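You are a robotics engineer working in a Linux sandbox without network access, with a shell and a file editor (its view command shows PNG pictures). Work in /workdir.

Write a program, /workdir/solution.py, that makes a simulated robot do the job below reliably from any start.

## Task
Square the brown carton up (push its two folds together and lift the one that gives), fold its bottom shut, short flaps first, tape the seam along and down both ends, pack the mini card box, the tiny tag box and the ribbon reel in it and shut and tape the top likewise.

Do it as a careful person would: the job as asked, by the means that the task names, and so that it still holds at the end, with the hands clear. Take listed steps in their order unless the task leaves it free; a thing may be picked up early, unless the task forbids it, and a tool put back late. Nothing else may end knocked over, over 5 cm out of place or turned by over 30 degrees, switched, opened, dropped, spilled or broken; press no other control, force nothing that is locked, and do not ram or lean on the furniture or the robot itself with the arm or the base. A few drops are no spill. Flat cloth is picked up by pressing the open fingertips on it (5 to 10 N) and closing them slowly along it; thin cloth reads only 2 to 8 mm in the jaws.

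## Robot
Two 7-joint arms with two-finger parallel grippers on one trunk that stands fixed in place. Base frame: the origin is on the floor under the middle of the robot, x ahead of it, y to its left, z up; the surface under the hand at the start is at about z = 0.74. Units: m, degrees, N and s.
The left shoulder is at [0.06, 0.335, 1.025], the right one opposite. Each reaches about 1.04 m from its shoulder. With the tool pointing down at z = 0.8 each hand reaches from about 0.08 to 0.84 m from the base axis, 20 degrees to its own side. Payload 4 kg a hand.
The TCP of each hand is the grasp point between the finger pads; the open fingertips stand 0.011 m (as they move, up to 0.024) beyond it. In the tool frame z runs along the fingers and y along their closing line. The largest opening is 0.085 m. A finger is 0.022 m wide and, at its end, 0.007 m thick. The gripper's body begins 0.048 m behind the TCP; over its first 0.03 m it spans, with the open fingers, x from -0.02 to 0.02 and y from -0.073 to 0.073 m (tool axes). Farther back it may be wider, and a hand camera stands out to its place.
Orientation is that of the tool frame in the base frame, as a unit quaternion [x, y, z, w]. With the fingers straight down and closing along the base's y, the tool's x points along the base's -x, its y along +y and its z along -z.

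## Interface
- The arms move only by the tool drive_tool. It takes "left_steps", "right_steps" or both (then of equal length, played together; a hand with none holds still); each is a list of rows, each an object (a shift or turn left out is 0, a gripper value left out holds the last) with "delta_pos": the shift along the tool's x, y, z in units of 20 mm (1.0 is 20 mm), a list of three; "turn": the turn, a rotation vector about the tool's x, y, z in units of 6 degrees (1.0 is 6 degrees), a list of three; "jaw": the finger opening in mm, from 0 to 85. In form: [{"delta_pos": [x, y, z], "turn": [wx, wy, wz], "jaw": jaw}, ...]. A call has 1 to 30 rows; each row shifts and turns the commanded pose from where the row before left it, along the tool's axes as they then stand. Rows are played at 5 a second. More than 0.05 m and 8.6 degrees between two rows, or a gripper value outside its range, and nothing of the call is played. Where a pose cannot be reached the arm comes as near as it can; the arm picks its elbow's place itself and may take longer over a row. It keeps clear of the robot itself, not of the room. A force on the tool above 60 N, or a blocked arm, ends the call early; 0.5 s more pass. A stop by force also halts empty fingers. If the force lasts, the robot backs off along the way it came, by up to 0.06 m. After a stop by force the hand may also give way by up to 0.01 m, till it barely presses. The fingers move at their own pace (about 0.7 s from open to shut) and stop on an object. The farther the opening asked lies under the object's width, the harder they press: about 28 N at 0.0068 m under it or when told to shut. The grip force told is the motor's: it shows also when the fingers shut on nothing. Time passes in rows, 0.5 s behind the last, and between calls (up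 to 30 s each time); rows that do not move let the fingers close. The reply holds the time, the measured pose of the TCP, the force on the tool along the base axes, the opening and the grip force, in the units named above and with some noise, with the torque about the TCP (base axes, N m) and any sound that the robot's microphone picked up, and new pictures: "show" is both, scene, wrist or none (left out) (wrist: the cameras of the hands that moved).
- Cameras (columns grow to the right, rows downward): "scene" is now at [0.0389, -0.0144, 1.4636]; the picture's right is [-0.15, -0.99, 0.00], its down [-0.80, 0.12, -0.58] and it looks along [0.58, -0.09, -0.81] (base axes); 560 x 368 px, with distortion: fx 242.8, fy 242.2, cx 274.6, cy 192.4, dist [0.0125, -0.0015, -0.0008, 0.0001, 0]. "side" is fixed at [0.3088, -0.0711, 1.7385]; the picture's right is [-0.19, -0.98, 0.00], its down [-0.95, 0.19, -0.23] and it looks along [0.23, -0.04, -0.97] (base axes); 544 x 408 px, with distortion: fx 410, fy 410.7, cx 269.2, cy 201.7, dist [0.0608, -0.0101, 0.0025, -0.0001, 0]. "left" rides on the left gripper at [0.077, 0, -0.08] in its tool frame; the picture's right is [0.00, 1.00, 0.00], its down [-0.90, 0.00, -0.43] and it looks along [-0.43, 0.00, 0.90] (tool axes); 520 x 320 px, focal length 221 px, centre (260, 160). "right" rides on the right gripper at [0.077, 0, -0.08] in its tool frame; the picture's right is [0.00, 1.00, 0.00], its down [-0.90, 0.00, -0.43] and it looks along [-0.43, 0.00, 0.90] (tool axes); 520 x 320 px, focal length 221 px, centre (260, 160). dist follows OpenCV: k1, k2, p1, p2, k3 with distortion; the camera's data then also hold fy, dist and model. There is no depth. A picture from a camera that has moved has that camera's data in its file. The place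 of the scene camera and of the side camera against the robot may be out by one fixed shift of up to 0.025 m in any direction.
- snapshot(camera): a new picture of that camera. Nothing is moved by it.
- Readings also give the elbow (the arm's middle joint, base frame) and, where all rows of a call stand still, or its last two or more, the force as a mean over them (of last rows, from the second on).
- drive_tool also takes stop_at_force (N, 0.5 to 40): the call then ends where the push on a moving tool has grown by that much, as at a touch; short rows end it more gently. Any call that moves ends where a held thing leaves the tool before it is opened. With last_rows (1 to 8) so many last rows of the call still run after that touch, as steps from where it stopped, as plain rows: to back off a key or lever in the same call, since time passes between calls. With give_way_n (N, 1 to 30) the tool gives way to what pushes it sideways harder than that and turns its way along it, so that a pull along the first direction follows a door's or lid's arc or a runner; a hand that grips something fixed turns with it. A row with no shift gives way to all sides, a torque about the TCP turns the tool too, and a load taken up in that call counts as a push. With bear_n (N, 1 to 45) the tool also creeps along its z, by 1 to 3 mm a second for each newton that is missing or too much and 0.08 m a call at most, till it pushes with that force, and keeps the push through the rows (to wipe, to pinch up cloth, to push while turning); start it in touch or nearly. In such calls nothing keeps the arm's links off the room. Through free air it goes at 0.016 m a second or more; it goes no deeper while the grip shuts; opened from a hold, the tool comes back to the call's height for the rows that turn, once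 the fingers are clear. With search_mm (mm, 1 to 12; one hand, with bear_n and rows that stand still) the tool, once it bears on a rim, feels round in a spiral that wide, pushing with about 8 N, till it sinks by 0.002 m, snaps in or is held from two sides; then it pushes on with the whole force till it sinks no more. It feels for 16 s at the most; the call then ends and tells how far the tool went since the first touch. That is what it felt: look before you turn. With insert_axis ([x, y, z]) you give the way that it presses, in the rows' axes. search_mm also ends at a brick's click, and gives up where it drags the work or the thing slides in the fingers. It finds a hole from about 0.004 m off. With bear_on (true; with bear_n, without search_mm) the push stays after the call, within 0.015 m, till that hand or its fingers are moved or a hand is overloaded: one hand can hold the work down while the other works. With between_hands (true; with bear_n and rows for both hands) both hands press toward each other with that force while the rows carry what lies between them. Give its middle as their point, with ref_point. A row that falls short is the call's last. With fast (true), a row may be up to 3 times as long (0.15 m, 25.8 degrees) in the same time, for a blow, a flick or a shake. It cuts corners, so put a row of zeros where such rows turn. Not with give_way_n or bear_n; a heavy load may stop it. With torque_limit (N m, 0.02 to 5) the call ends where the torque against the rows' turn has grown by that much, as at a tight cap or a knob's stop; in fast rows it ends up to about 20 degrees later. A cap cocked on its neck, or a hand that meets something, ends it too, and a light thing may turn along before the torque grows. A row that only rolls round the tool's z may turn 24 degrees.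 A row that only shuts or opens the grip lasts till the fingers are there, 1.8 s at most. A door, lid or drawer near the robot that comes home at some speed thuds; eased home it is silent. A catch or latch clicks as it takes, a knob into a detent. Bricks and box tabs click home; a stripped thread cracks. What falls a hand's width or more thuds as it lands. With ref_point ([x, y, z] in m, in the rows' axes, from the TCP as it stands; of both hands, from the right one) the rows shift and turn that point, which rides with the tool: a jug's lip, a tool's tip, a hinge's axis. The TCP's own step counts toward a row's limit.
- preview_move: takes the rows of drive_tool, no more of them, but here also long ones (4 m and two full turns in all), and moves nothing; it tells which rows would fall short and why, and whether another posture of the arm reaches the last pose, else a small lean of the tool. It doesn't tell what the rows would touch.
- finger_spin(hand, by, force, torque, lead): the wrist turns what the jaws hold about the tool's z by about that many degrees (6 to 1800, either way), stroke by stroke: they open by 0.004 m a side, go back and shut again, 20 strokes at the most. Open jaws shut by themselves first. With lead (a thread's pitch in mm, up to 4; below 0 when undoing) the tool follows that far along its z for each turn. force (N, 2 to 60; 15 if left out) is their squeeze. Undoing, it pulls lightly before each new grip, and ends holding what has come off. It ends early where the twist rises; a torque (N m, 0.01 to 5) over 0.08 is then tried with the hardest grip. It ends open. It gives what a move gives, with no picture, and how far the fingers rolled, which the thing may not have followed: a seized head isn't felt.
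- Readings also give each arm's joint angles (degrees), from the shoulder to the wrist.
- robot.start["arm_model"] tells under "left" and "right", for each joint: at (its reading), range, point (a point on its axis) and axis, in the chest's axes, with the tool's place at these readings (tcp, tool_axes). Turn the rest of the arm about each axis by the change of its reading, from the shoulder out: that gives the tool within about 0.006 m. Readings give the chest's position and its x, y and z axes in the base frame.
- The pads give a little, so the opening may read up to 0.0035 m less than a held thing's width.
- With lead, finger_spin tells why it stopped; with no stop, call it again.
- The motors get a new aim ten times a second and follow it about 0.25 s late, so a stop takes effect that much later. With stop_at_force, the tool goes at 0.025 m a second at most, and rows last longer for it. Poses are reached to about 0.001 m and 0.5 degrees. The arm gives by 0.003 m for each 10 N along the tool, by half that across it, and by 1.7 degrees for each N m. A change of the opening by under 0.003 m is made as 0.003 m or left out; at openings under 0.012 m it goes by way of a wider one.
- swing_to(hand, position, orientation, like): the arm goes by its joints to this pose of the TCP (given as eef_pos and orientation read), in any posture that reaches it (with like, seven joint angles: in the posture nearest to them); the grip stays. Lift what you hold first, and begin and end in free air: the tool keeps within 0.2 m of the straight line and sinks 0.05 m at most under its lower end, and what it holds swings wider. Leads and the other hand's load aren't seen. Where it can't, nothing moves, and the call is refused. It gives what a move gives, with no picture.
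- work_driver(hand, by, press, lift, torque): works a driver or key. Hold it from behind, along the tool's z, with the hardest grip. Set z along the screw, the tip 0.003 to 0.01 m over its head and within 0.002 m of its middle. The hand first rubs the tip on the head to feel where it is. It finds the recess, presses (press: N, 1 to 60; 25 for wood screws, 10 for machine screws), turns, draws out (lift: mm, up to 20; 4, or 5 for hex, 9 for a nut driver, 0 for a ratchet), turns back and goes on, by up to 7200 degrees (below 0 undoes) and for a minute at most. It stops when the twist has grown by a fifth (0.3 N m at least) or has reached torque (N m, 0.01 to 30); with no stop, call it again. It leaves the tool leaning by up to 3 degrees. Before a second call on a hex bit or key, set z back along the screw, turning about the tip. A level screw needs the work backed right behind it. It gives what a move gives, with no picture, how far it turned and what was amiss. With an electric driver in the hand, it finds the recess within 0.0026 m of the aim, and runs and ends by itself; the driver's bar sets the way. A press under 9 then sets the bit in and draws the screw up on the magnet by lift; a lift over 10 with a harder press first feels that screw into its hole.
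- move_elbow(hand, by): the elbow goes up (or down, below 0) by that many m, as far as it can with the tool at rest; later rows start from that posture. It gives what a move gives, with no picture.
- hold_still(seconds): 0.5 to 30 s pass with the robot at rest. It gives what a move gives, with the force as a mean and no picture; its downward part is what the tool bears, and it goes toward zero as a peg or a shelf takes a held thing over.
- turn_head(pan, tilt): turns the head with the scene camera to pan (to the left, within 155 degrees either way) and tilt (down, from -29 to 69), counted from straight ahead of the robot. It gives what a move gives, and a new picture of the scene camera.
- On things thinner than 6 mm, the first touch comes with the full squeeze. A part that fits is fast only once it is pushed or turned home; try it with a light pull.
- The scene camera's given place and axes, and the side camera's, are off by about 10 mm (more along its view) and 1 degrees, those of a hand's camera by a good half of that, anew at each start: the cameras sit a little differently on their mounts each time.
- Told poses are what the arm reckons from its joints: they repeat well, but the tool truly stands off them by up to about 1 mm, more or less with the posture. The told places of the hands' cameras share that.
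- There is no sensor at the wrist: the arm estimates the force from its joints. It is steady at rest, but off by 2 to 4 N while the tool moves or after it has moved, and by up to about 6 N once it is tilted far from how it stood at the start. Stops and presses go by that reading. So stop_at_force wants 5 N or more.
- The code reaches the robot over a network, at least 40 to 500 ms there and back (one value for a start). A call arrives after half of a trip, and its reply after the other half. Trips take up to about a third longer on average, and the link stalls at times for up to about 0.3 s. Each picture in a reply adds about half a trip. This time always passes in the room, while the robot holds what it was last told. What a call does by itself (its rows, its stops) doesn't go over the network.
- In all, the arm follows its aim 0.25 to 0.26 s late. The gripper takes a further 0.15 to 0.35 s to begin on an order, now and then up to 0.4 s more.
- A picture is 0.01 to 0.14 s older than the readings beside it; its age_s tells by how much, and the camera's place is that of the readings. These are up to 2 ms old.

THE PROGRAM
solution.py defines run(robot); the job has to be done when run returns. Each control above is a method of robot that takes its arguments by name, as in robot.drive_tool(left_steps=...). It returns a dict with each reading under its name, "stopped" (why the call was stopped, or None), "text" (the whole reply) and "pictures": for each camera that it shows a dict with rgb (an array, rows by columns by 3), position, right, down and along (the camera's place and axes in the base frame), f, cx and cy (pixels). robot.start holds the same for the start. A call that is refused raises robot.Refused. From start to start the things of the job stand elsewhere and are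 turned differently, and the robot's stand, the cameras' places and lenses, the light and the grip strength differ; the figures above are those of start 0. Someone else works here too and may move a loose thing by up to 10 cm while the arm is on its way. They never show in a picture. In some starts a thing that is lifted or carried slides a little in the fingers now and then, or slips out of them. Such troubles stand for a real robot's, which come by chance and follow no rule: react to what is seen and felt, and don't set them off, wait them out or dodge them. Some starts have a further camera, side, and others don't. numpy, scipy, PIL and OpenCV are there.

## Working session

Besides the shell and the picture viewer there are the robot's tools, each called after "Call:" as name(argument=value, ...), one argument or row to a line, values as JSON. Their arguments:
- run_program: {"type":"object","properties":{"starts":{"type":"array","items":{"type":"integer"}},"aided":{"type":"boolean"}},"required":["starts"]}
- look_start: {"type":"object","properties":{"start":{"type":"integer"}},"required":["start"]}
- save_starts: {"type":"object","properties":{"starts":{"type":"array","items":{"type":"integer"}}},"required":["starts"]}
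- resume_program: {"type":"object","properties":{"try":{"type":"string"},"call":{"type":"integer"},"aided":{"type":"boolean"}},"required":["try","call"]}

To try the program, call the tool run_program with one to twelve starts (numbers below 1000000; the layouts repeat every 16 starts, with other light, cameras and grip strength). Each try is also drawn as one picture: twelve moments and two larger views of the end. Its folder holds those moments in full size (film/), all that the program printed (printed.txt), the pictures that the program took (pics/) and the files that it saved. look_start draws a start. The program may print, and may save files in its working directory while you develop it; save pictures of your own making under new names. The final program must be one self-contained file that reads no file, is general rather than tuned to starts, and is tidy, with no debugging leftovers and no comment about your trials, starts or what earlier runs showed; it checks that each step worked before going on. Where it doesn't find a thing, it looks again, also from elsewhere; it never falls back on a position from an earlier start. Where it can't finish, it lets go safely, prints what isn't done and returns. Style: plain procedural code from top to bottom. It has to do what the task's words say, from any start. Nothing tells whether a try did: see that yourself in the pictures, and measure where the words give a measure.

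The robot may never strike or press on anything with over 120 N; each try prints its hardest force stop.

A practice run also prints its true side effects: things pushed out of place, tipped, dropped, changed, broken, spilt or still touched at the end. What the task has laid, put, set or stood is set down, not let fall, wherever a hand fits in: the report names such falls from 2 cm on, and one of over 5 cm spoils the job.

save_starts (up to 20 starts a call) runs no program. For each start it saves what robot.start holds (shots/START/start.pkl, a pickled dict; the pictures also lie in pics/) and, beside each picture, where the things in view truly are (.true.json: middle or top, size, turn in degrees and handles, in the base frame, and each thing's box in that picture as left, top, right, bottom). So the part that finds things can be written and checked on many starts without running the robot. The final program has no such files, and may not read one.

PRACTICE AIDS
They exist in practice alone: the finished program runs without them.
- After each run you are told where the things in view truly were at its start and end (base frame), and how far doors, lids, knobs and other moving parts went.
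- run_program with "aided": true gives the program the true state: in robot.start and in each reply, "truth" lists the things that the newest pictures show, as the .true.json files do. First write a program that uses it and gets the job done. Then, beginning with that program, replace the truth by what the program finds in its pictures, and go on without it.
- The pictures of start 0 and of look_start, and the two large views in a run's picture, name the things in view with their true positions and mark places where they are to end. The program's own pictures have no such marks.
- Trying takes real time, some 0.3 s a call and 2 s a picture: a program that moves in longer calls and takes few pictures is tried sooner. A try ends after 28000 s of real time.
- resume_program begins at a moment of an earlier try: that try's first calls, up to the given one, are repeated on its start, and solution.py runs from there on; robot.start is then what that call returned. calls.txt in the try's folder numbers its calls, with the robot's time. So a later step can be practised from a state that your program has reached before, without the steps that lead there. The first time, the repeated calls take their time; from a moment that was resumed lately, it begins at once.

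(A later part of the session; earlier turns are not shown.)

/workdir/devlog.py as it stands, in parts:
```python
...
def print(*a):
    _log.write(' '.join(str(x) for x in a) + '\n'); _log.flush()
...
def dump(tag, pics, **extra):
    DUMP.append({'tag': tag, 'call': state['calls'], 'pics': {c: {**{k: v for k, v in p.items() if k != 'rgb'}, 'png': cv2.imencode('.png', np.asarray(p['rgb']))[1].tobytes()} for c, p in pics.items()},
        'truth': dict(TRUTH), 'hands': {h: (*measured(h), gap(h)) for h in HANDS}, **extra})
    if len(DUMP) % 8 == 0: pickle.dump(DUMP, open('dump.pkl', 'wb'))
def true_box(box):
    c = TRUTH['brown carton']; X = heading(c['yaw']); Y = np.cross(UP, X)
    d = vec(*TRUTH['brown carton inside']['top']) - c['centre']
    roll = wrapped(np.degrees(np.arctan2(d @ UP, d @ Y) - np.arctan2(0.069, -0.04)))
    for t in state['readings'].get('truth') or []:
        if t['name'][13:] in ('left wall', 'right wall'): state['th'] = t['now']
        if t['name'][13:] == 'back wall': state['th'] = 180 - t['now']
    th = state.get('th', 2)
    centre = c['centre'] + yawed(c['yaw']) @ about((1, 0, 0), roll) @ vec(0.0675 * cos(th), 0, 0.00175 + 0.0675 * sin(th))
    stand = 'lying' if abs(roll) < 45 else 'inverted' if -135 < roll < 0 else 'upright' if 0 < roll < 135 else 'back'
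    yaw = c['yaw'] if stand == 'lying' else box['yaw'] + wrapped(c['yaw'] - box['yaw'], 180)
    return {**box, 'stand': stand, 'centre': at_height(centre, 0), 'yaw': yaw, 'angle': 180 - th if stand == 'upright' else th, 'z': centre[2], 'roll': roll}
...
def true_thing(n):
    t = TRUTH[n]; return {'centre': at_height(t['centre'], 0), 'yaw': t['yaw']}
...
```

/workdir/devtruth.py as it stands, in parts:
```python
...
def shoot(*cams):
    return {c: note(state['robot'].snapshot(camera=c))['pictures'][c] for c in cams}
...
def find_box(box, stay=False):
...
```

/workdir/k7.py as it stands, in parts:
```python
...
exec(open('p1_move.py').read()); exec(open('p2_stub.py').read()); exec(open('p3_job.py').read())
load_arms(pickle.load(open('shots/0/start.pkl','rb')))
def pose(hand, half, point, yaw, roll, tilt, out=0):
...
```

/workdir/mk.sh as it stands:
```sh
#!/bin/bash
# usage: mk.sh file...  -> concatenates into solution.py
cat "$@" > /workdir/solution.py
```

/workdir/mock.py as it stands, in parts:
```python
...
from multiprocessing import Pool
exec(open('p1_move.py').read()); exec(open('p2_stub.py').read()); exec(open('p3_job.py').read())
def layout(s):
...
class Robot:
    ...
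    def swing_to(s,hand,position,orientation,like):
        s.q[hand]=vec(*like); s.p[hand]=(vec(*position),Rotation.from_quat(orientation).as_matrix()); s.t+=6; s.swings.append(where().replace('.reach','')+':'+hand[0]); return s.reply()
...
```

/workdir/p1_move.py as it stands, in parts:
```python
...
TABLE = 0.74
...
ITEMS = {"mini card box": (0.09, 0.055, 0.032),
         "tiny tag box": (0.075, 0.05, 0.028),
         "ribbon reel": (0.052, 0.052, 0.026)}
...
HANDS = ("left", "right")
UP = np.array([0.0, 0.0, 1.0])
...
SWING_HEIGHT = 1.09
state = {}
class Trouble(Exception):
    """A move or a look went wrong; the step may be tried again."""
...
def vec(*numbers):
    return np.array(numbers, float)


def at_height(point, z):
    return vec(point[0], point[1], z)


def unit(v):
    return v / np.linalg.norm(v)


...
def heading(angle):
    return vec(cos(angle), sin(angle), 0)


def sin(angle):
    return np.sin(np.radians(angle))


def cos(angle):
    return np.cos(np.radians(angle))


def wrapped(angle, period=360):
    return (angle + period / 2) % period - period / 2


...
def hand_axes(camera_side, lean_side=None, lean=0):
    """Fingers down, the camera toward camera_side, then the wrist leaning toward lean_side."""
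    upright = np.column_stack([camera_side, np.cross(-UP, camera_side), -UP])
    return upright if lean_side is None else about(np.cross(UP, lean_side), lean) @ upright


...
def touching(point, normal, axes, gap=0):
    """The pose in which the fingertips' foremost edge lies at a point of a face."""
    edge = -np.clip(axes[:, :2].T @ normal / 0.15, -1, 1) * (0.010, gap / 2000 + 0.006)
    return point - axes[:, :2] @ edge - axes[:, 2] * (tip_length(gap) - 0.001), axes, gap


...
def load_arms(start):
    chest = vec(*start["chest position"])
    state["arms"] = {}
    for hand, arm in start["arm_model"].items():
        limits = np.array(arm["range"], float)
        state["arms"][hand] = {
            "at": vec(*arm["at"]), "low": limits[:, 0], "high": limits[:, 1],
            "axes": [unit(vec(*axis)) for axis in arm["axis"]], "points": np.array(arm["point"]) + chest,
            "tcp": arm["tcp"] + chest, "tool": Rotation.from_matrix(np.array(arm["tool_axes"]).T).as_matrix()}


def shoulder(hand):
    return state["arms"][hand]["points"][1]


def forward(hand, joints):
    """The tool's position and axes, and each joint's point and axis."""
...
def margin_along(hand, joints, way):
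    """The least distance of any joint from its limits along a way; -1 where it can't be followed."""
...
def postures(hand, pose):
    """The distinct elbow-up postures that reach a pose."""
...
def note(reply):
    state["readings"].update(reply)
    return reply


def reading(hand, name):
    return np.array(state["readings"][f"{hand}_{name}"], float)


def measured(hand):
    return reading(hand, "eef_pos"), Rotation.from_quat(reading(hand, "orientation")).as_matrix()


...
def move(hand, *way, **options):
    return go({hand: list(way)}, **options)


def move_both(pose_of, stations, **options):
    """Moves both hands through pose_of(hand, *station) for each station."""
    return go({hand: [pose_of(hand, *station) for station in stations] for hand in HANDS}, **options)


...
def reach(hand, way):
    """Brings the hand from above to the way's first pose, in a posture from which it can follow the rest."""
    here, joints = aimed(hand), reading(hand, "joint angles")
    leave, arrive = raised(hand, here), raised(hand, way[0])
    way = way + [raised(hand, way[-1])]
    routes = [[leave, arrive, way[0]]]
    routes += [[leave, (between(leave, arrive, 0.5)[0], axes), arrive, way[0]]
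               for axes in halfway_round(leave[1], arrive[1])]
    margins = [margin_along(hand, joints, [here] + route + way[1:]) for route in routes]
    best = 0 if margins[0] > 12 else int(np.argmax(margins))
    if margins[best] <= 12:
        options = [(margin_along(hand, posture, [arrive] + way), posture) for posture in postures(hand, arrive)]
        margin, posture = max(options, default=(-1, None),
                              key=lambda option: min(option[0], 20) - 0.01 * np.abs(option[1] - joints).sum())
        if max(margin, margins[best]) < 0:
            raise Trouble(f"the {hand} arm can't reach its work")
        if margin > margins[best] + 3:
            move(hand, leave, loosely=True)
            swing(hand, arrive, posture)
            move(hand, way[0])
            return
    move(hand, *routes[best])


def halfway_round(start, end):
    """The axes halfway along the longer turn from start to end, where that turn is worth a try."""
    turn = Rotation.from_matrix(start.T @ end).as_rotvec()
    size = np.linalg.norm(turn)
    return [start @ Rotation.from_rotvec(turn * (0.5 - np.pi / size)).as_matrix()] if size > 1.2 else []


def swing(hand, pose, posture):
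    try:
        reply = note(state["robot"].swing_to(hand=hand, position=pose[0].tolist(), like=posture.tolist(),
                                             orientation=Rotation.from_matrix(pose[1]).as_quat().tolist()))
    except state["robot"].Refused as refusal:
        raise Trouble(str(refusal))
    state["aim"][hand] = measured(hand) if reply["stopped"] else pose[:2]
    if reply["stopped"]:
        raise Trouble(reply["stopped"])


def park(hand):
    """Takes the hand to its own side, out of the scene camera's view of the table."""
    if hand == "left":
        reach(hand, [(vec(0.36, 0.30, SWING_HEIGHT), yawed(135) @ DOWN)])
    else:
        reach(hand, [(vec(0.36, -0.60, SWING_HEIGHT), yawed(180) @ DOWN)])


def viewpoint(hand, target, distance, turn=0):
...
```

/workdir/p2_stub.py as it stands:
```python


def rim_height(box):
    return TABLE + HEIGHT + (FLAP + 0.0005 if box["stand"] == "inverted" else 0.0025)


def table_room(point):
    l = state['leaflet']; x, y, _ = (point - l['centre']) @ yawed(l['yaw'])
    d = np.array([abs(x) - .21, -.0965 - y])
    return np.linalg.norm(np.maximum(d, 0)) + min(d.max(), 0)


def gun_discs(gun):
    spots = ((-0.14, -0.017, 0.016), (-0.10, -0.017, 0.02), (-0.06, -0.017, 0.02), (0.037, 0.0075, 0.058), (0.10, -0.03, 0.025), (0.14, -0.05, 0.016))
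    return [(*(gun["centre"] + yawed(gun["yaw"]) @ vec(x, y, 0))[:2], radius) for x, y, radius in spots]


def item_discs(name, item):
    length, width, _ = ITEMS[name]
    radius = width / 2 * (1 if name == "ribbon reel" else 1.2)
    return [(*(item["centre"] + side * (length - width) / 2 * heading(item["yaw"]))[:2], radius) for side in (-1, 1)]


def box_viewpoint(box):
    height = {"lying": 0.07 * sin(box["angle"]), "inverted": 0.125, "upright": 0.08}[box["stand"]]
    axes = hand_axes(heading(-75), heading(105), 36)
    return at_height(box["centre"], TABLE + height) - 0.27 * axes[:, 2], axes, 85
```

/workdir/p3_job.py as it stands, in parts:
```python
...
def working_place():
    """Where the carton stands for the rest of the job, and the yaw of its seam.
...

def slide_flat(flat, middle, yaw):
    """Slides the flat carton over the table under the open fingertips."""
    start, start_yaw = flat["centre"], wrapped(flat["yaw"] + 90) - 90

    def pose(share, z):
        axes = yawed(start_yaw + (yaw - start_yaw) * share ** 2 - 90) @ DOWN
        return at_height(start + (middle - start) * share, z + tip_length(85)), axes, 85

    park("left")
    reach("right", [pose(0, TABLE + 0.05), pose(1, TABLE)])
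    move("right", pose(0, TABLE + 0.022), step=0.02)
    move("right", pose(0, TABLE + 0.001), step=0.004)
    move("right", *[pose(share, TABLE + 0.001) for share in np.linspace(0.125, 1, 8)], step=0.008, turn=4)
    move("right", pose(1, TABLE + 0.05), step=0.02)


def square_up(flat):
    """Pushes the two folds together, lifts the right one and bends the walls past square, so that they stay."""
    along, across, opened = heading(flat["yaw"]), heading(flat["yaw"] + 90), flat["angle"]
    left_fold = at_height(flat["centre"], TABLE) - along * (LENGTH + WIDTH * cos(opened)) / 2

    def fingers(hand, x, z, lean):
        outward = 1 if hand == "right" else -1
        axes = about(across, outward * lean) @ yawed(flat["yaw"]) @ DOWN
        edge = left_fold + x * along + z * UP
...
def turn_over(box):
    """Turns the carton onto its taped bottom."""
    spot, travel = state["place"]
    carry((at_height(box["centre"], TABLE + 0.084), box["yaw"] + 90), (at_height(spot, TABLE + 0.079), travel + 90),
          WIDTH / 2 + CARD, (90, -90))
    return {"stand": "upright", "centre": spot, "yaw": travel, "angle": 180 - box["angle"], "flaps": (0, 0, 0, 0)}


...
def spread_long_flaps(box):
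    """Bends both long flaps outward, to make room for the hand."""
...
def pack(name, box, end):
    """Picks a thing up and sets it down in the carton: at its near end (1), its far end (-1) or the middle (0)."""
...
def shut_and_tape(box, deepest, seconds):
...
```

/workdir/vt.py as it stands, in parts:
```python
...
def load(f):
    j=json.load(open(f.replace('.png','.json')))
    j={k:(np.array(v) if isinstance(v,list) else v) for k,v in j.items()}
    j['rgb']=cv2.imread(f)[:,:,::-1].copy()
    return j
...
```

```bash
cd /workdir; python3 - <<'E'
import re
s=open('p3_job.py').read()
a=s.index('def slide_flat'); b=s.index('def square_up')
s=s[:a]+'''def slide_flat(flat, middle, yaw):
    """Slides the flat carton over the table under the fingertips of both hands."""
    start, start_yaw = flat["centre"], wrapped(flat["yaw"] + 90) - 90

    def pose(hand, share, lift):
        along = heading(start_yaw + (yaw - start_yaw) * share ** 2)
        outward, top = (along, 0.0117) if hand == "right" else (-along, 0.0085)
        point = at_height(start + (middle - start) * share + 0.115 * outward, TABLE + top + lift)
        return touching(point, UP, hand_axes(-along, outward, 8), 50)

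    for hand in HANDS:
        reach(hand, [pose(hand, 0, 0.06), pose(hand, 0, 0), pose(hand, 1, 0)])
    move_both(pose, [(0, 0.01)], step=0.02)
    move_both(pose, [(0, -0.005)], step=0.004)
    move_both(pose, [(share, -0.005) for share in np.linspace(0.1, 1, 10)], step=0.008, turn=4)
    move_both(pose, [(1, 0.05)], step=0.02)


'''+s[b:]
open('p3_job.py','w').write(s)
s=open('p1_move.py').read()
a=s.index('def swing'); b=s.index('def park')
s=s[:a]+'''def swing(hand, pose, posture):
    """Changes the arm's posture on the way to a pose, in stages that keep the hand high."""
    joints = reading(hand, "joint angles")
    stages = [joints + (posture - joints) * share for share in (0.25, 0.5, 0.75)]
    for stage in stages:
        while forward(hand, stage)[0][2] < SWING_HEIGHT - 0.02:
            stage[1] -= 2
    for like, goal in zip(stages + [posture], [forward(hand, stage) for stage in stages] + [pose]):
        try:
            reply = note(state["robot"].swing_to(hand=hand, position=goal[0].tolist(), like=like.tolist(),
                                                 orientation=Rotation.from_matrix(goal[1]).as_quat().tolist()))
        except state["robot"].Refused as refusal:
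            raise Trouble(str(refusal))
        state["aim"][hand] = measured(hand) if reply["stopped"] else goal[:2]
        if reply["stopped"]:
            raise Trouble(reply["stopped"])


'''+s[b:]
open('p1_move.py','w').write(s)
s=open('devlog.py').read()
s=s.replace('''    c = TRUTH['brown carton']; X''','''    c = dict(TRUTH['brown carton']); i = TRUTH['brown carton inside']
    if box.get('stand', 'lying') == 'lying' and abs(i['top'][2] - .811) < .002:
        c.update(yaw=i['yaw'], centre=vec(*i['top']) + .04 * heading(i['yaw'] + 90) - .069 * UP)
    X''').replace('''.069 * UP)
    X = ''','''.069 * UP)
    X = ''')
open('devlog.py','w').write(s)
E
grep -n -A6 "^def true_box" devlog.py; python3 - <<'E'
import pickle, numpy as np
for s in (0,10,12):
  D=pickle.load(open(f'/workdir/runs/029_start{s}/dump.pkl','rb'))
  t=D[0]['truth']; c=t['brown carton']; i=t['brown carton inside']; y=np.radians(c['yaw']); d=np.array(i['top'])-c['centre']
  print(d@[np.cos(y),np.sin(y),0], d@[-np.sin(y),np.cos(y),0], d[2], i['yaw'],c['yaw'])
E
time python3 mock.py 10 12 14 7
```

```text
38:def true_box(box):
39-    c = dict(TRUTH['brown carton']); i = TRUTH['brown carton inside']
40-    if box.get('stand', 'lying') == 'lying' and abs(i['top'][2] - .811) < .002:
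41-        c.update(yaw=i['yaw'], centre=vec(*i['top']) + .04 * heading(i['yaw'] + 90) - .069 * UP)
42-    X = heading(c['yaw']); Y = np.cross(UP, X)
43-    d = vec(*TRUTH['brown carton inside']['top']) - c['centre']
44-    roll = wrapped(np.degrees(np.arctan2(d @ UP, d @ Y) - np.arctan2(0.069, -0.04)))
0.00020982636540586443 -0.03931864663103728 0.06900000000000006 -83.0 -83.0
0.0004346844961076436 -0.04025929767629884 0.06900000000000006 -105.0 -105.0
-0.0001589312446273173 -0.04049660159642389 0.06900000000000006 -20.0 -20.0
10 t=1211 sq [   0.33   -0.21 -105.  ]->[   0.39   -0.19 -102.  ] B [ 0.43 -0.14] 202 
('slide_flat:r', 60, array([ 0.3 , -0.31,  0.77]), array([ 0.04,  0.13, -0.99]), array([-18.,  31., -17., 145.,  10.,   4.,  69.]))
     low: slide_flat.reach:r=3(q4) slide_flat:r=-1(q0) turn_over.carry:l=4(q4)
     swings: stand_up.carry:l stand_up.carry:l stand_up.carry:l stand_up.carry:l stand_up.carry:r stand_up.carry:r stand_up.carry:r stand_up.carry:r park:r park:r park:r park:r fold_short_flaps:l fold_short_flaps:l fold_short_flaps:l fold_short_flaps:l turn_over.carry:l turn_over.carry:l turn_over.carry:l turn_over.carry:l turn_over.carry:r turn_over.carry:r turn_over.carry:r turn_over.carry:r park:r park:r park:r park:r pack:l pack:l pack:l pack:l
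12 t=1258 sq [  0.53  -0.11 -20.  ]->[  0.51  -0.15 -82.  ] B [ 0.49 -0.18] 194
     low: 
     swings: slide_flat:l slide_flat:l slide_flat:l slide_flat:l reach:l reach:l reach:l reach:l stand_up.carry:l stand_up.carry:l stand_up.carry:l stand_up.carry:l stand_up.carry:r stand_up.carry:r stand_up.carry:r stand_up.carry:r park:r park:r park:r park:r fold_short_flaps:l fold_short_flaps:l fold_short_flaps:l fold_short_flaps:l turn_over.carry:l turn_over.carry:l turn_over.carry:l turn_over.carry:l turn_over.carry:r turn_over.carry:r turn_over.carry:r turn_over.carry:r park:r park:r park:r park:r pack:l pack:l pack:l pack:l
14 t=1296 sq [  0.49  -0.19 -21.  ]->[  0.49  -0.2  -92.  ] B [ 0.5  -0.18] 194
     low: park.reach:r=4(q7)
     swings: park:r park:r park:r park:r slide_flat:l slide_flat:l slide_flat:l slide_flat:l slide_flat:r slide_flat:r slide_flat:r slide_flat:r reach:l reach:l reach:l reach:l stand_up.carry:l stand_up.carry:l stand_up.carry:l stand_up.carry:l stand_up.carry:r stand_up.carry:r stand_up.carry:r stand_up.carry:r park:r park:r park:r park:r fold_short_flaps:l fold_short_flaps:l fold_short_flaps:l fold_short_flaps:l turn_over.carry:l turn_over.carry:l turn_over.carry:l turn_over.carry:l turn_over.carry:r turn_over.carry:r turn_over.carry:r turn_over.carry:r park:r park:r park:r park:r pack:l pack:l pack:l pack:l
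7 t=1203 sq [  0.42  -0.18 -85.  ]->[  0.42  -0.18 -85.  ] B [ 0.44 -0.11] 204 
('reach:l', 660, array([0.38, 0.03, 1.09]), array([ 0.31, -0.7 , -0.64]), array([ -35.,   -0.,  -54.,  128.,  109.,  -36., -169.]))
     low: reach:l=-1(q0) turn_over.carry:l=2(q4)
     swings: stand_up.carry:l stand_up.carry:l stand_up.carry:l stand_up.carry:l stand_up.carry:r stand_up.carry:r stand_up.carry:r stand_up.carry:r park:r park:r park:r park:r fold_short_flaps:l fold_short_flaps:l fold_short_flaps:l fold_short_flaps:l turn_over.carry:l turn_over.carry:l turn_over.carry:l turn_over.carry:l turn_over.carry:r turn_over.carry:r turn_over.carry:r turn_over.carry:r park:r park:r park:r park:r reach:l reach:l reach:l reach:l spread_long_flaps:l spread_long_flaps:l spread_long_flaps:l spread_long_flaps:l
real	0m28.354s
user	0m53.694s
sys	0m0.091s
```

```bash
cd /workdir; python3 - <<'E'
s=open('p3_job.py').read()
s=s.replace('''        return touching(point, UP, hand_axes(-along, outward, 8), 50)

    for hand in HANDS:
        reach(hand, [pose(hand, 0, 0.06)''','''        ahead = at_height(point - shoulder(hand), 0)
        return touching(point, UP, hand_axes(-along, unit(ahead), np.clip(130 * (0.40 - np.linalg.norm(ahead)), 0, 18)))

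    for hand in HANDS:
        reach(hand, [pose(hand, 0, 0.06)''')
open('p3_job.py','w').write(s)
import pickle
st=pickle.load(open('shots/0/start.pkl','rb'))
open('devarm.py','w').write('\nARM0 = '+repr({'arm_model':st['arm_model'],'chest position':list(st['chest position'])})+'\n')
E
cat > devstage.py <<'E'

def _run(robot):
    state.update(robot=robot, readings=dict(robot.start), calls=CALL0)
    load_arms(robot.start if 'arm_model' in robot.start else ARM0)
    state["aim"] = {hand: measured(hand) for hand in HANDS}
    shoot('scene')
    state['leaflet'] = true_thing('carton leaflet') if 'carton leaflet' in TRUTH else {'centre': vec(.88, -.15, 0), 'yaw': -90}
    state['discs'] = {n: item_discs(n, true_thing(n)) for n in ITEMS}; state['discs']['gun'] = gun_discs(true_thing('red tape gun'))
    stage()
E
sed -i 's/s.swings.append(\(.*\)); return s.reply()/k=\1; s.swings+=[k]*(s.swings[-1:]!=[k]); return s.reply()/; s/s.t+=6;/s.t+=2;/' mock.py; python3 mock.py 10 12 14; ./mk.sh p1_move.py p2_stub.py p3_job.py devlog.py devtruth.py
```

```text
10 t=1082 sq [   0.33   -0.21 -105.  ]->[   0.39   -0.19 -102.  ] B [ 0.43 -0.14] 202
     low: turn_over.carry:l=4(q4)
     swings: stand_up.carry:l stand_up.carry:r park:r fold_short_flaps:l turn_over.carry:l turn_over.carry:r park:r pack:l
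12 t=1098 sq [  0.53  -0.11 -20.  ]->[  0.51  -0.15 -82.  ] B [ 0.49 -0.18] 194
     low: 
     swings: slide_flat:l reach:l stand_up.carry:l stand_up.carry:r park:r fold_short_flaps:l turn_over.carry:l turn_over.carry:r park:r pack:l
14 t=1099 sq [  0.49  -0.19 -21.  ]->[  0.49  -0.2  -92.  ] B [ 0.5  -0.18] 194
     low: park.reach:r=4(q7)
     swings: park:r slide_flat:l reach:l stand_up.carry:l stand_up.carry:r park:r fold_short_flaps:l turn_over.carry:l turn_over.carry:r park:r pack:l
```

Call:
run_program(
  starts=[0,12,10],
  aided=true,
)

```text
start 0: the program ran to its end; ended at 292 s after 93 calls; force stops 0; side effects: none; picture: runs/030_start0/film.png
truly, at the start (base frame, m): brown carton middle [0.481, -0.077, 0.742], turned -83.0 degrees; mini card box middle [0.633, 0.079, 0.756], turned 9.0 degrees; brown carton inside top [0.442, -0.082, 0.811], turned -83.0 degrees; tiny tag box middle [0.503, 0.1, 0.754], turned 144.0 degrees; ribbon reel middle [0.764, 0.078, 0.753], turned -167.0 degrees; brown carton back top flap middle [0.576, -0.202, 0.75], turned to 0.0 degrees (shut 90.0, open 0.0); brown carton back wall middle [0.497, -0.211, 0.75], turned to 178.0 degrees (shut 90.0, open 0.0); brown carton back bottom flap middle [0.417, -0.221, 0.75], turned to 0.0 degrees (shut 90.0, open 0.0); red tape gun middle [0.538, -0.52, 0.769], turned 5.0 degrees; brown carton front top flap middle [0.56, -0.068, 0.742], turned to 0.0 degrees (shut 90.0, open 0.0); brown carton left top flap middle [0.553, -0.041, 0.748], turned to 0.0 degrees (shut 90.0, open 0.0); brown carton left wall middle [0.478, -0.05, 0.748], turned to 2.0 degrees (shut 90.0, open 0.0); brown carton front bottom flap middle [0.401, -0.087, 0.742],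 turned to 0.0 degrees (shut 90.0, open 0.0); carton leaflet middle [0.878, -0.221, 0.873], turned -81.0 degrees; brown carton left bottom flap middle [0.402, -0.059, 0.748], turned to 0.0 degrees (shut 90.0, open 0.0)
truly, at the end (base frame, m): brown carton middle [0.504, -0.245, 0.854], turned 14.0 degrees; mini card box middle [0.633, 0.079, 0.756], turned 9.0 degrees; brown carton inside top [0.487, -0.178, 0.894], turned 14.0 degrees; tiny tag box middle [0.503, 0.1, 0.754], turned 144.0 degrees; ribbon reel middle [0.764, 0.078, 0.753], turned -167.0 degrees; brown carton right bottom flap middle [0.593, -0.153, 0.93], turned to 0.0 degrees (shut 90.0, open 0.0); brown carton back bottom flap middle [0.494, -0.107, 0.934], turned to 0.0 degrees (shut 90.0, open 0.0); brown carton right wall middle [0.593, -0.153, 0.854], turned to 79.8 degrees (shut 90.0, open 0.0); brown carton front bottom flap middle [0.504, -0.245, 0.934], turned to 0.0 degrees (shut 90.0, open 0.0); brown carton back wall middle [0.494, -0.107, 0.854], turned to 100.2 degrees (shut 90.0, open 0.0); brown carton left bottom flap middle [0.405, -0.199, 0.93], turned to -0.0 degrees (shut 90.0, open 0.0); brown carton right top flap middle [0.593, -0.153, 0.778], turned to 0.0 degrees (shut 90.0, open 0.0); brown carton left wall middle [0.405, -0.199, 0.854], turned to 79.8 degrees (shut 90.0, open 0.0); brown carton back top flap middle [0.494, -0.107, 0.774], turned to 0.1 degrees (shut 90.0, open 0.0); brown carton front top flap middle [0.504, -0.245, 0.774], turned to 0.7 degrees (shut 90.0, open 0.0); carton leaflet middle [0.878, -0.221, 0.873], turned -81.0 degrees
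truly, parts that move: brown carton back top flap turns from 90 (shut) to 0 (open) degrees: 0 at the start, 0 to 0.1 on the way, 0.1 at the end; brown carton back wall turns from 90 (shut) to 0 (open) degrees: 178 at the start, 46.6 to 178 on the way, 100.2 at the end; brown carton back bottom flap turns from 90 (shut) to 0 (open) degrees: 0 at the start, 0 to 0 on the way, 0 at the end; brown carton front top flap turns from 90 (shut) to 0 (open) degrees: 0 at the start, 0 to 0.7 on the way, 0.7 at the end; brown carton left top flap turns from 90 (shut) to 0 (open) degrees: 0 at the start, 0 to 0 on the way, -0 at the end; brown carton left wall turns from 90 (shut) to 0 (open) degrees: 2 at the start, 2 to 133.4 on the way, 79.8 at the end; brown carton front bottom flap turns from 90 (shut) to 0 (open) degrees: 0 at the start, 0 to 0.1 on the way, 0 at the end; brown carton left bottom flap turns from 90 (shut) to 0 (open) degrees: 0 at the start, 0 to 0 on the way, -0 at the end

start 12: the program ran to its end; ended at 360 s after 114 calls; force stops 0; side effects: none; picture: runs/030_start12/film.png
truly, at the start (base frame, m): brown carton middle [0.467, -0.086, 0.742], turned -20.0 degrees; mini card box middle [0.54, 0.098, 0.756], turned 113.0 degrees; brown carton inside top [0.453, -0.124, 0.811], turned -20.0 degrees; tiny tag box middle [0.347, 0.106, 0.754], turned 89.0 degrees; ribbon reel middle [0.652, 0.126, 0.753], turned 51.0 degrees; brown carton back bottom flap middle [0.565, -0.208, 0.75], turned to 0.0 degrees (shut 90.0, open 0.0); brown carton front bottom flap middle [0.439, -0.162, 0.742], turned to 0.0 degrees (shut 90.0, open 0.0); brown carton left bottom flap middle [0.414, -0.148, 0.748], turned to 0.0 degrees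 (shut 90.0, open 0.0); brown carton back wall middle [0.593, -0.133, 0.75], turned to 178.0 degrees (shut 90.0, open 0.0); brown carton left wall middle [0.441, -0.077, 0.748], turned to 2.0 degrees (shut 90.0, open 0.0); red tape gun middle [0.557, -0.462, 0.769], turned -17.0 degrees; brown carton left top flap middle [0.467, -0.005, 0.748], turned to 0.0 degrees (shut 90.0, open 0.0); brown carton back top flap middle [0.621, -0.058, 0.75], turned to 0.0 degrees (shut 90.0, open 0.0); brown carton front top flap middle [0.494, -0.011, 0.742], turned to 0.0 degrees (shut 90.0, open 0.0)
truly, at the end (base frame, m): brown carton middle [0.509, -0.245, 0.854], turned 14.0 degrees; mini card box middle [0.547, 0.101, 0.756], turned 123.0 degrees; brown carton inside top [0.492, -0.178, 0.894], turned 14.0 degrees; tiny tag box middle [0.347, 0.106, 0.754], turned 89.0 degrees; ribbon reel middle [0.652, 0.126, 0.753], turned 51.0 degrees; brown carton right bottom flap middle [0.597, -0.152, 0.93], turned to -0.0 degrees (shut 90.0, open 0.0); brown carton back bottom flap middle [0.498, -0.107, 0.934], turned to 0.0 degrees (shut 90.0, open 0.0); brown carton right wall middle [0.597, -0.152, 0.854], turned to 80.1 degrees (shut 90.0, open 0.0); brown carton front bottom flap middle [0.509, -0.245, 0.934], turned to -0.1 degrees (shut 90.0, open 0.0); brown carton back wall middle [0.498, -0.107, 0.854], turned to 99.9 degrees (shut 90.0, open 0.0); brown carton left bottom flap middle [0.409, -0.199, 0.93], turned to -0.0 degrees (shut 90.0, open 0.0); brown carton right top flap middle [0.597, -0.152, 0.778], turned to -0.0 degrees (shut 90.0, open 0.0); brown carton left wall middle [0.409, -0.199, 0.854], turned to 80.1 degrees (shut 90.0, open 0.0); brown carton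 back top flap middle [0.498, -0.107, 0.774], turned to 0.2 degrees (shut 90.0, open 0.0); brown carton front top flap middle [0.509, -0.244, 0.774], turned to 0.7 degrees (shut 90.0, open 0.0); brown carton left top flap middle [0.409, -0.199, 0.778], turned to -0.0 degrees (shut 90.0, open 0.0)
truly, parts that move: brown carton back bottom flap turns from 90 (shut) to 0 (open) degrees: 0 at the start, 0 to 0 on the way, 0 at the end; brown carton front bottom flap turns from 90 (shut) to 0 (open) degrees: 0 at the start, -0.1 to 0.1 on the way, -0.1 at the end; brown carton left bottom flap turns from 90 (shut) to 0 (open) degrees: 0 at the start, 0 to 0 on the way, -0 at the end; brown carton back wall turns from 90 (shut) to 0 (open) degrees: 178 at the start, 46.1 to 178 on the way, 99.9 at the end; brown carton left wall turns from 90 (shut) to 0 (open) degrees: 2 at the start, 2 to 133.9 on the way, 80.1 at the end; brown carton left top flap turns from 90 (shut) to 0 (open) degrees: 0 at the start, 0 to 0 on the way, -0 at the end; brown carton back top flap turns from 90 (shut) to 0 (open) degrees: 0 at the start, 0 to 0.2 on the way, 0.2 at the end; brown carton front top flap turns from 90 (shut) to 0 (open) degrees: 0 at the start, 0 to 0.8 on the way, 0.7 at the end

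start 10: the program ran to its end; ended at 337 s after 106 calls; force stops 0; side effects: none; picture: runs/030_start10/film.png
truly, at the start (base frame, m): brown carton middle [0.35, -0.141, 0.742], turned -105.0 degrees; mini card box middle [0.457, 0.054, 0.756], turned 99.0 degrees; brown carton inside top [0.311, -0.131, 0.811], turned -105.0 degrees; tiny tag box middle [0.327, 0.035, 0.754], turned 113.0 degrees; ribbon reel middle [0.627, 0.103, 0.753], turned 5.0 degrees; carton leaflet middle [0.702, -0.2, 0.873], turned -85.0 degrees; brown carton back top flap middle [0.393, -0.291, 0.75], turned to 0.0 degrees (shut 90.0, open 0.0); brown carton front top flap middle [0.427, -0.161, 0.742], turned to 0.0 degrees (shut 90.0, open 0.0); brown carton left top flap middle [0.43, -0.133, 0.748], turned to 0.0 degrees (shut 90.0, open 0.0); red tape gun middle [0.402, -0.506, 0.769], turned 13.0 degrees; brown carton back wall middle [0.316, -0.271, 0.75], turned to 178.0 degrees (shut 90.0, open 0.0); brown carton left wall middle [0.357, -0.114, 0.748], turned to 2.0 degrees (shut 90.0, open 0.0); brown carton left bottom flap middle [0.283, -0.095, 0.748], turned to 0.0 degrees (shut 90.0, open 0.0); brown carton back bottom flap middle [0.238, -0.251, 0.75], turned to 0.0 degrees (shut 90.0, open 0.0); brown carton front bottom flap middle [0.272, -0.121, 0.742], turned to 0.0 degrees (shut 90.0, open 0.0)
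truly, at the end (base frame, m): brown carton middle [0.455, -0.201, 0.854], turned 22.0 degrees; mini card box middle [0.457, 0.054, 0.756], turned 99.0 degrees; brown carton inside top [0.429, -0.137, 0.894], turned 22.0 degrees; tiny tag box middle [0.329, 0.042, 0.754], turned 113.0 degrees; ribbon reel middle [0.627, 0.103, 0.753], turned 5.0 degrees; brown carton right bottom flap middle [0.53, -0.098, 0.93], turned to 0.0 degrees (shut 90.0, open 0.0); brown carton back bottom flap middle [0.424, -0.066, 0.934], turned to 0.0 degrees (shut 90.0, open 0.0); brown carton right wall middle [0.53, -0.097, 0.854], turned to 80.3 degrees (shut 90.0, open 0.0); brown carton front bottom flap middle [0.455, -0.201, 0.934], turned to -0.0 degrees (shut 90.0, open 0.0); brown carton back wall middle [0.424, -0.066, 0.854], turned to 99.7 degrees (shut 90.0, open 0.0); brown carton left bottom flap middle [0.35, -0.17, 0.93], turned to -0.0 degrees (shut 90.0, open 0.0); brown carton right top flap middle [0.53, -0.098, 0.778], turned to 0.0 degrees (shut 90.0, open 0.0); carton leaflet middle [0.702, -0.2, 0.873], turned -85.0 degrees; brown carton left wall middle [0.35, -0.17, 0.854], turned to 80.3 degrees (shut 90.0, open 0.0); brown carton back top flap middle [0.424, -0.066, 0.774], turned to -0.1 degrees (shut 90.0, open 0.0); brown carton front top flap middle [0.455, -0.201, 0.774], turned to 0.9 degrees (shut 90.0, open 0.0)
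truly, parts that move: brown carton back top flap turns from 90 (shut) to 0 (open) degrees: 0 at the start, -0.3 to 0 on the way, -0.1 at the end; brown carton front top flap turns from 90 (shut) to 0 (open) degrees: 0 at the start, 0 to 1.8 on the way, 0.9 at the end; brown carton left top flap turns from 90 (shut) to 0 (open) degrees: 0 at the start, 0 to 0 on the way, -0 at the end; brown carton back wall turns from 90 (shut) to 0 (open) degrees: 178 at the start, 46.3 to 178 on the way, 99.7 at the end; brown carton left wall turns from 90 (shut) to 0 (open) degrees: 2 at the start, 2 to 133.7 on the way, 80.3 at the end; brown carton left bottom flap turns from 90 (shut) to 0 (open) degrees: 0 at the start, 0 to 0 on the way, -0 at the end; brown carton back bottom flap turns from 90 (shut) to 0 (open) degrees: 0 at the start, 0 to 0 on the way, 0 at the end; brown carton front bottom flap turns from 90 (shut) to 0 (open) degrees: 0 at the start, 0 to 0.2 on the way, -0 at the end
```

```bash
cd /workdir; for s in 0 12 10; do echo == $s; grep -E ">>|swing |Trouble|Refused" runs/030_start$s/log.txt | cut -c1-170 | grep -v "^>> flat\|END\|File\|raise\|_swing"; done; tail -30 runs/030_start0/log.txt | grep "^ #" | cut -c1-200; grep -n " #8[0-9]\| #9" runs/030_start0/log.txt | cut -c1-200
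```

```text
== 0
>> #22 t54 box lying [ 0.49  -0.144] z0.746 y-83 a2.0 d [0. 0.] 0 
>> #53 t200 box lying [ 0.499 -0.206] z0.811 y-83 a90.2 d [1. 5.] 0 
 #58 swing stand_up.carry.reach:299 left [  1.  19. -23.  98. 131. -49.   0.] [  3.  19. -21.  98. 129. -49.   1.]
 #64 swing stand_up.carry.reach:299 right [ -41.   40.  -23.   64.  150. -102.   27.] [ -40.   39.  -20.   65.  149. -103.   28.]
 #76 swing find_box.park.reach:299 right [-63.  15. -28.  83.   7.  84.  35.] [-62.  14. -26.  84.   6.  84.  36.]
>> #80 t268 box inverted [ 0.493 -0.176] z0.854 y96 a84.8 d [-1. -0.] 1 
>> #90 t287 box inverted [ 0.499 -0.176] z0.854 y194 a79.8 d [ 4. -0.] 0 
>> ERROR Traceback (most recent call last):
Refused: it found no way there; nothing moved
<run_path>.Trouble: it found no way there; nothing moved
== 12
>> #22 t57 box lying [ 0.53  -0.109] z0.746 y-20 a2.0 d [0. 0.] 0 
 #27 swing slide_flat.reach:299 left [  31.   37.  -40.   53. -157.  -96.  -42.] [  31.   37.  -40.   53. -157.  -96.  -42.]
 #39 swing find_box.reach:299 left [-10.  18. -45.  93. -16.  48.  53.] [-10.  18. -44.  94. -17.  48.  54.]
>> #42 t110 box lying [ 0.52  -0.154] z0.746 y-78 a2.0 d [10.  1.] 4 
>> #73 t262 box lying [ 0.533 -0.217] z0.811 y-78 a90.9 d [-1.  3.] 0 
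 #78 swing stand_up.carry.reach:299 left [ -8.  23. -40.  96. 142. -38. -13.] [ -5.  22. -36.  96. 138. -40. -10.]
 #84 swing stand_up.carry.reach:299 right [ -35.   50.  -23.   45.  152. -112.   23.] [ -33.   49.  -17.   45.  149. -113.   25.]
 #97 swing find_box.park.reach:299 right [-63.  15. -28.  83.   7.  84.  35.] [-62.  14. -27.  84.   7.  84.  35.]
>> #101 t333 box inverted [ 0.493 -0.177] z0.854 y95 a86.7 d [-1. -1.] 0 
>> #111 t354 box inverted [ 0.504 -0.176] z0.854 y194 a80.1 d [ 9. -0.] 0 
>> ERROR Traceback (most recent call last):
Refused: it found no way there; nothing moved
<run_path>.Trouble: it found no way there; nothing moved
== 10
>> #22 t57 box lying [ 0.332 -0.207] z0.746 y-105 a2.0 d [0. 0.] 0 
>> #33 t89 box lying [ 0.39 -0.19] z0.746 y-102 a2.0 d [-2.  1.] 0 
>> #65 t238 box lying [ 0.379 -0.254] z0.811 y-102 a90.7 d [3. 3.] 0 
 #70 swing stand_up.carry.reach:299 left [  7.  24. -25.  91. 135. -59.   5.] [  8.  24. -23.  91. 134. -59.   6.]
 #76 swing stand_up.carry.reach:299 right [-74.  18. -26.  99. 149. -96.  41.] [-71.  18. -22. 100. 148. -96.  42.]
 #89 swing find_box.park.reach:299 right [-63.  15. -28.  83.   7.  84.  35.] [-63.  14. -27.  83.   6.  84.  35.]
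>> #93 t310 box inverted [ 0.431 -0.135] z0.854 y96 a86.2 d [-2.  0.] 1 ft=2
>> #103 t331 box inverted [ 0.44  -0.133] z0.854 y202 a80.3 d [7. 2.] 0 
>> ERROR Traceback (most recent call last):
Refused: it found no way there; nothing moved
<run_path>.Trouble: it found no way there; nothing moved
6: #9 t27 survey.reach:302 l [ 0.388 -0.031  0.987] e [0 0 0] 0.1 F [ 0 -2  4] T [0.6 0.1 0.2] g85.3 q [  38   11  -11  116    5   21 -124]
70:>> #80 t268 box inverted [ 0.493 -0.176] z0.854 y96 a84.8 d [-1. -0.] 1 
71: #81 t272 turn_lengthwise.reach:302 r [ 0.424 -0.183  1.017] e [0 0 0] 0.1 F [0 2 0] T [-0.2  0.1 -0.1] g44.8 q [ 45  14  30  97  -7  71 -98]
72: #82 t273 .turn_lengthwise:552 r [ 0.425 -0.183  0.962] e [0 0 0] 0.2 F [ 0  2 -1] T [-0.3 -0.   0. ] g44.8 q [ 44  18  29 104  -9  61 -96]
73: #83 t274 turn_lengthwise.set_jaws:269 r [ 0.424 -0.183  0.963] e [0 0 0] 0.1 F [ 0  0 -1] T [-0.2 -0.  -0.1] g3.6 q [ 44  17  29 104  -9  61 -96]
74: #84 t280 .turn_lengthwise:554 r [ 0.511 -0.243  0.963] e [0 0 0] 0.2 F [1 1 0] T [-0.2  0.1 -0.1] g3.6 q [17 25  9 91 -4 65  7]
75: #85 t281 turn_lengthwise.set_jaws:269 r [ 0.511 -0.243  0.963] e [0 0 0] 0.2 F [1 1 0] T [-0.3  0.1 -0. ] g44.0 q [17 25  9 91 -4 65  7]
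76: #86 t282 .turn_lengthwise:556 r [ 0.511 -0.243  1.028] e [0 0 0] 0.2 F [ 0  3 -1] T [-0.5  0.1 -0.1] g44.0 q [18 22 11 83 -4 76  7]
77: #87 t286 find_box.park.reach:302 r [ 0.36  -0.601  1.09 ] e [ 0 -1  0] 0.2 F [1 1 0] T [-0.3  0.3 -0. ] g44.0 q [-20  13  28  85  -6  84  49]
78: #88 t287 find_box.reach:302 l [ 0.454 -0.023  1.084] e [0 0 0] 0.1 F [ 2 -2  5] T [ 0.6  0.2 -0.1] g84.8 q [  18   13  -11   96  149  -49 -117]
79:>> #90 t287 box inverted [ 0.499 -0.176] z0.854 y194 a79.8 d [ 4. -0.] 0 
80: #91 t291 fold_short_flaps.reach:302 r [ 0.623 -0.144  1.029] e [0 1 1] 0.3 F [-1  1  1] T [-0.3 -0.1  0. ] g0.0 q [22 42 11 49 -7 90  0]
81: #92 t292 fold_short_flaps.reach:298 l [ 0.453 -0.023  1.09 ] e [0 0 0] 0.1 F [ 1 -2  4] T [ 0.6  0.1 -0.2] g84.8 q [  19   13  -10   95  149  -50 -118]
```

```bash
cd /workdir; grep "END" runs/030*/log.txt | cut -c1-60; python3 - <<'E'
s=open('p1_move.py').read()
a=s.index('    margins = [margin_along(hand, joints, [here]'); b=s.index('def halfway_round')
s=s[:a]+'''    margins = [margin_along(hand, joints, [here] + route + way[1:]) for route in routes]
    best = 0 if margins[0] > 12 else int(np.argmax(margins))

    def merit(margin, posture):
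        return min(margin, 16) + 8 * (posture[5] > 0 and margin > 10) - 0.003 * np.abs(posture - joints).sum()

    if margins[best] <= 12 or joints[5] < 0:
        options = [(margin_along(hand, posture, [arrive] + way), posture) for posture in postures(hand, arrive)]
        margin, posture = max(options, key=lambda option: merit(*option), default=(-1, joints))
        if max(margin, margins[best]) < 0:
            raise Trouble(f"the {hand} arm can't reach its work")
        if margins[best] < 0 or merit(margin, posture) > merit(margins[best], joints) + 2:
            move(hand, leave, loosely=True)
            swing(hand, arrive, posture)
            move(hand, way[0])
            return
    move(hand, *routes[best])


'''+s[b:]
open('p1_move.py','w').write(s)
E
python3 mock.py 0 7 10 12
cat > st.py <<'E'
CALL0 = 90
def stage():
    state['place'] = working_place(); spot, travel = state['place']; print('>> place', spot, travel)
    box = find_box({'stand': 'inverted', 'centre': spot, 'yaw': travel, 'angle': 85, 'flaps': (0, 0, 0, 0)})
    box = shut_and_tape(box, 150, 15)
    box = find_box(turn_over(box))
    box = find_box(spread_long_flaps(box))
    for name, end in zip(ITEMS, (-1, 1, 0)):
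        box = find_box(pack(name, box, end))
    shut_and_tape(box, 133, 150)
    for hand in HANDS: park(hand)
E
sed -n '88,92p' runs/030_start0/calls.txt | cut -c1-100
./mk.sh p1_move.py p2_stub.py p3_job.py devlog.py devtruth.py devarm.py devstage.py st.py; grep -n "_run = run\|^def run" solution.py
```

```text
runs/030_start0/log.txt:>> END real 559 s card [0.633, 0.079
runs/030_start10/log.txt:>> END real 687 s card [0.457, 0.05
runs/030_start12/log.txt:>> END real 708 s card [0.547, 0.10
0 t=1029 sq [  0.49  -0.14 -83.  ]->[  0.49  -0.14 -83.  ] B [ 0.49 -0.18] 194
     low: 
     swings: stand_up.carry:l stand_up.carry:r park:r turn_over.carry:l turn_over.carry:r park:r
7 t=1049 sq [  0.42  -0.18 -85.  ]->[  0.42  -0.18 -85.  ] B [ 0.44 -0.11] 204 
('reach:l', 542, array([0.38, 0.03, 1.09]), array([ 0.31, -0.7 , -0.64]), array([ -35.,   -0.,  -54.,  128.,  109.,  -36., -169.]))
     low: reach:l=-1(q0) turn_over.carry:l=2(q4)
     swings: stand_up.carry:l stand_up.carry:r park:r turn_over.carry:l turn_over.carry:r park:r reach:l
10 t=1082 sq [   0.33   -0.21 -105.  ]->[   0.39   -0.19 -102.  ] B [ 0.43 -0.14] 202
     low: turn_over.carry:l=4(q4)
     swings: stand_up.carry:l stand_up.carry:r park:r turn_over.carry:l turn_over.carry:r park:r reach:l pack:l
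12 t=1092 sq [  0.53  -0.11 -20.  ]->[  0.51  -0.15 -82.  ] B [ 0.49 -0.18] 194
     low: 
     swings: slide_flat:l reach:l stand_up.carry:l stand_up.carry:r park:r turn_over.carry:l turn_over.carry:r park:r pack:l
88 286.7 s drive_tool
89 286.8 s snapshot
90 286.9 s snapshot
91 290.8 s drive_tool
92 291.8 s drive_tool
838:def run(robot):
926:_run = run
927:def run(robot):
```

Call:
resume_program(
  try="030_start0",
  call=90,
  aided=true,
)

```text
start 0: the program ran to its end; ended at 287 s after 1 calls; force stops 0; side effects: none; picture: runs/031_start0/film.png
truly, at the start (base frame, m): brown carton middle [0.481, -0.077, 0.742], turned -83.0 degrees; mini card box middle [0.633, 0.079, 0.756], turned 9.0 degrees; brown carton inside top [0.442, -0.082, 0.811], turned -83.0 degrees; tiny tag box middle [0.503, 0.1, 0.754], turned 144.0 degrees; ribbon reel middle [0.764, 0.078, 0.753], turned -167.0 degrees; brown carton back top flap middle [0.576, -0.202, 0.75], turned to 0.0 degrees (shut 90.0, open 0.0); brown carton back wall middle [0.497, -0.211, 0.75], turned to 178.0 degrees (shut 90.0, open 0.0); brown carton back bottom flap middle [0.417, -0.221, 0.75], turned to 0.0 degrees (shut 90.0, open 0.0); red tape gun middle [0.538, -0.52, 0.769], turned 5.0 degrees; brown carton front top flap middle [0.56, -0.068, 0.742], turned to 0.0 degrees (shut 90.0, open 0.0); brown carton left top flap middle [0.553, -0.041, 0.748], turned to 0.0 degrees (shut 90.0, open 0.0); brown carton left wall middle [0.478, -0.05, 0.748], turned to 2.0 degrees (shut 90.0, open 0.0); brown carton front bottom flap middle [0.401, -0.087, 0.742], turned to 0.0 degrees (shut 90.0, open 0.0); carton leaflet middle [0.878, -0.221, 0.873], turned -81.0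 degrees; brown carton left bottom flap middle [0.402, -0.059, 0.748], turned to 0.0 degrees (shut 90.0, open 0.0)
truly, at the end (base frame, m): brown carton middle [0.504, -0.245, 0.854], turned 14.0 degrees; mini card box middle [0.633, 0.079, 0.756], turned 9.0 degrees; brown carton inside top [0.487, -0.178, 0.894], turned 14.0 degrees; tiny tag box middle [0.503, 0.1, 0.754], turned 144.0 degrees; ribbon reel middle [0.764, 0.078, 0.753], turned -167.0 degrees; brown carton back bottom flap middle [0.494, -0.107, 0.934], turned to 0.0 degrees (shut 90.0, open 0.0); brown carton left bottom flap middle [0.405, -0.199, 0.93], turned to -0.0 degrees (shut 90.0, open 0.0); brown carton right bottom flap middle [0.593, -0.153, 0.93], turned to 0.0 degrees (shut 90.0, open 0.0); brown carton back wall middle [0.494, -0.107, 0.854], turned to 100.2 degrees (shut 90.0, open 0.0); brown carton front bottom flap middle [0.504, -0.245, 0.934], turned to 0.0 degrees (shut 90.0, open 0.0); brown carton left wall middle [0.405, -0.199, 0.854], turned to 79.8 degrees (shut 90.0, open 0.0); brown carton right wall middle [0.593, -0.153, 0.854], turned to 79.8 degrees (shut 90.0, open 0.0); brown carton back top flap middle [0.494, -0.107, 0.774], turned to 0.1 degrees (shut 90.0, open 0.0); brown carton left top flap middle [0.405, -0.199, 0.778], turned to -0.0 degrees (shut 90.0, open 0.0); brown carton right top flap middle [0.593, -0.153, 0.778], turned to 0.0 degrees (shut 90.0, open 0.0); brown carton front top flap middle [0.504, -0.245, 0.774], turned to 0.7 degrees (shut 90.0, open 0.0)
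truly, parts that move: brown carton back top flap turns from 90 (shut) to 0 (open) degrees: 0 at the start, 0 to 0.1 on the way, 0.1 at the end; brown carton back wall turns from 90 (shut) to 0 (open) degrees: 178 at the start, 46.6 to 178 on the way, 100.2 at the end; brown carton back bottom flap turns from 90 (shut) to 0 (open) degrees: 0 at the start, 0 to 0 on the way, 0 at the end; brown carton front top flap turns from 90 (shut) to 0 (open) degrees: 0 at the start, 0 to 0.7 on the way, 0.7 at the end; brown carton left top flap turns from 90 (shut) to 0 (open) degrees: 0 at the start, 0 to 0 on the way, -0 at the end; brown carton left wall turns from 90 (shut) to 0 (open) degrees: 2 at the start, 2 to 133.4 on the way, 79.8 at the end; brown carton front bottom flap turns from 90 (shut) to 0 (open) degrees: 0 at the start, 0 to 0.1 on the way, 0 at the end; brown carton left bottom flap turns from 90 (shut) to 0 (open) degrees: 0 at the start, 0 to 0 on the way, -0 at the end
```

```bash
cd /workdir; cat runs/031_start0/log.txt | cut -c1-200 | tail; cat runs/031_start0/printed.txt | head
```

```text
         ~~~~^^^^^^^
  File "solution.py", line 978, in _run
    state['discs'] = {n: item_discs(n, true_thing(n)) for n in ITEMS}; state['discs']['gun'] = gun_discs(true_thing('red tape gun'))
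                                                                                                         ~~~~~~~~~~^^^^^^^^^^^^^^^^
  File "solution.py", line 913, in true_thing
    t = TRUTH[n]; return {'centre': at_height(t['centre'], 0), 'yaw': t['yaw']}
        ~~~~~^^^
KeyError: 'red tape gun'

>> END real 1 s card [0.633, 0.079, 0.756] y9 t0 | tag [0.503, 0.1, 0.754] y144 t0 | reel [0.764, 0.078, 0.753] y-167 t0 
```

```bash
cd /workdir; sed -i "s/    shoot('scene')/    shoot('scene', 'right', 'left')/" devstage.py; sed -i "s/^CALL0 = 90/CALL0 = 90\nTRUTH['red tape gun'] = {'centre': [0.538, -0.52, 0.769], 'yaw': 5}/" st.py; ./mk.sh p1_move.py p2_stub.py p3_job.py devlog.py devtruth.py devarm.py devstage.py st.py; python3 -c "
exec(open('solution.py').read().replace(\"open('log.txt', 'w')\",'None'))"
```

```text
(no output)
```

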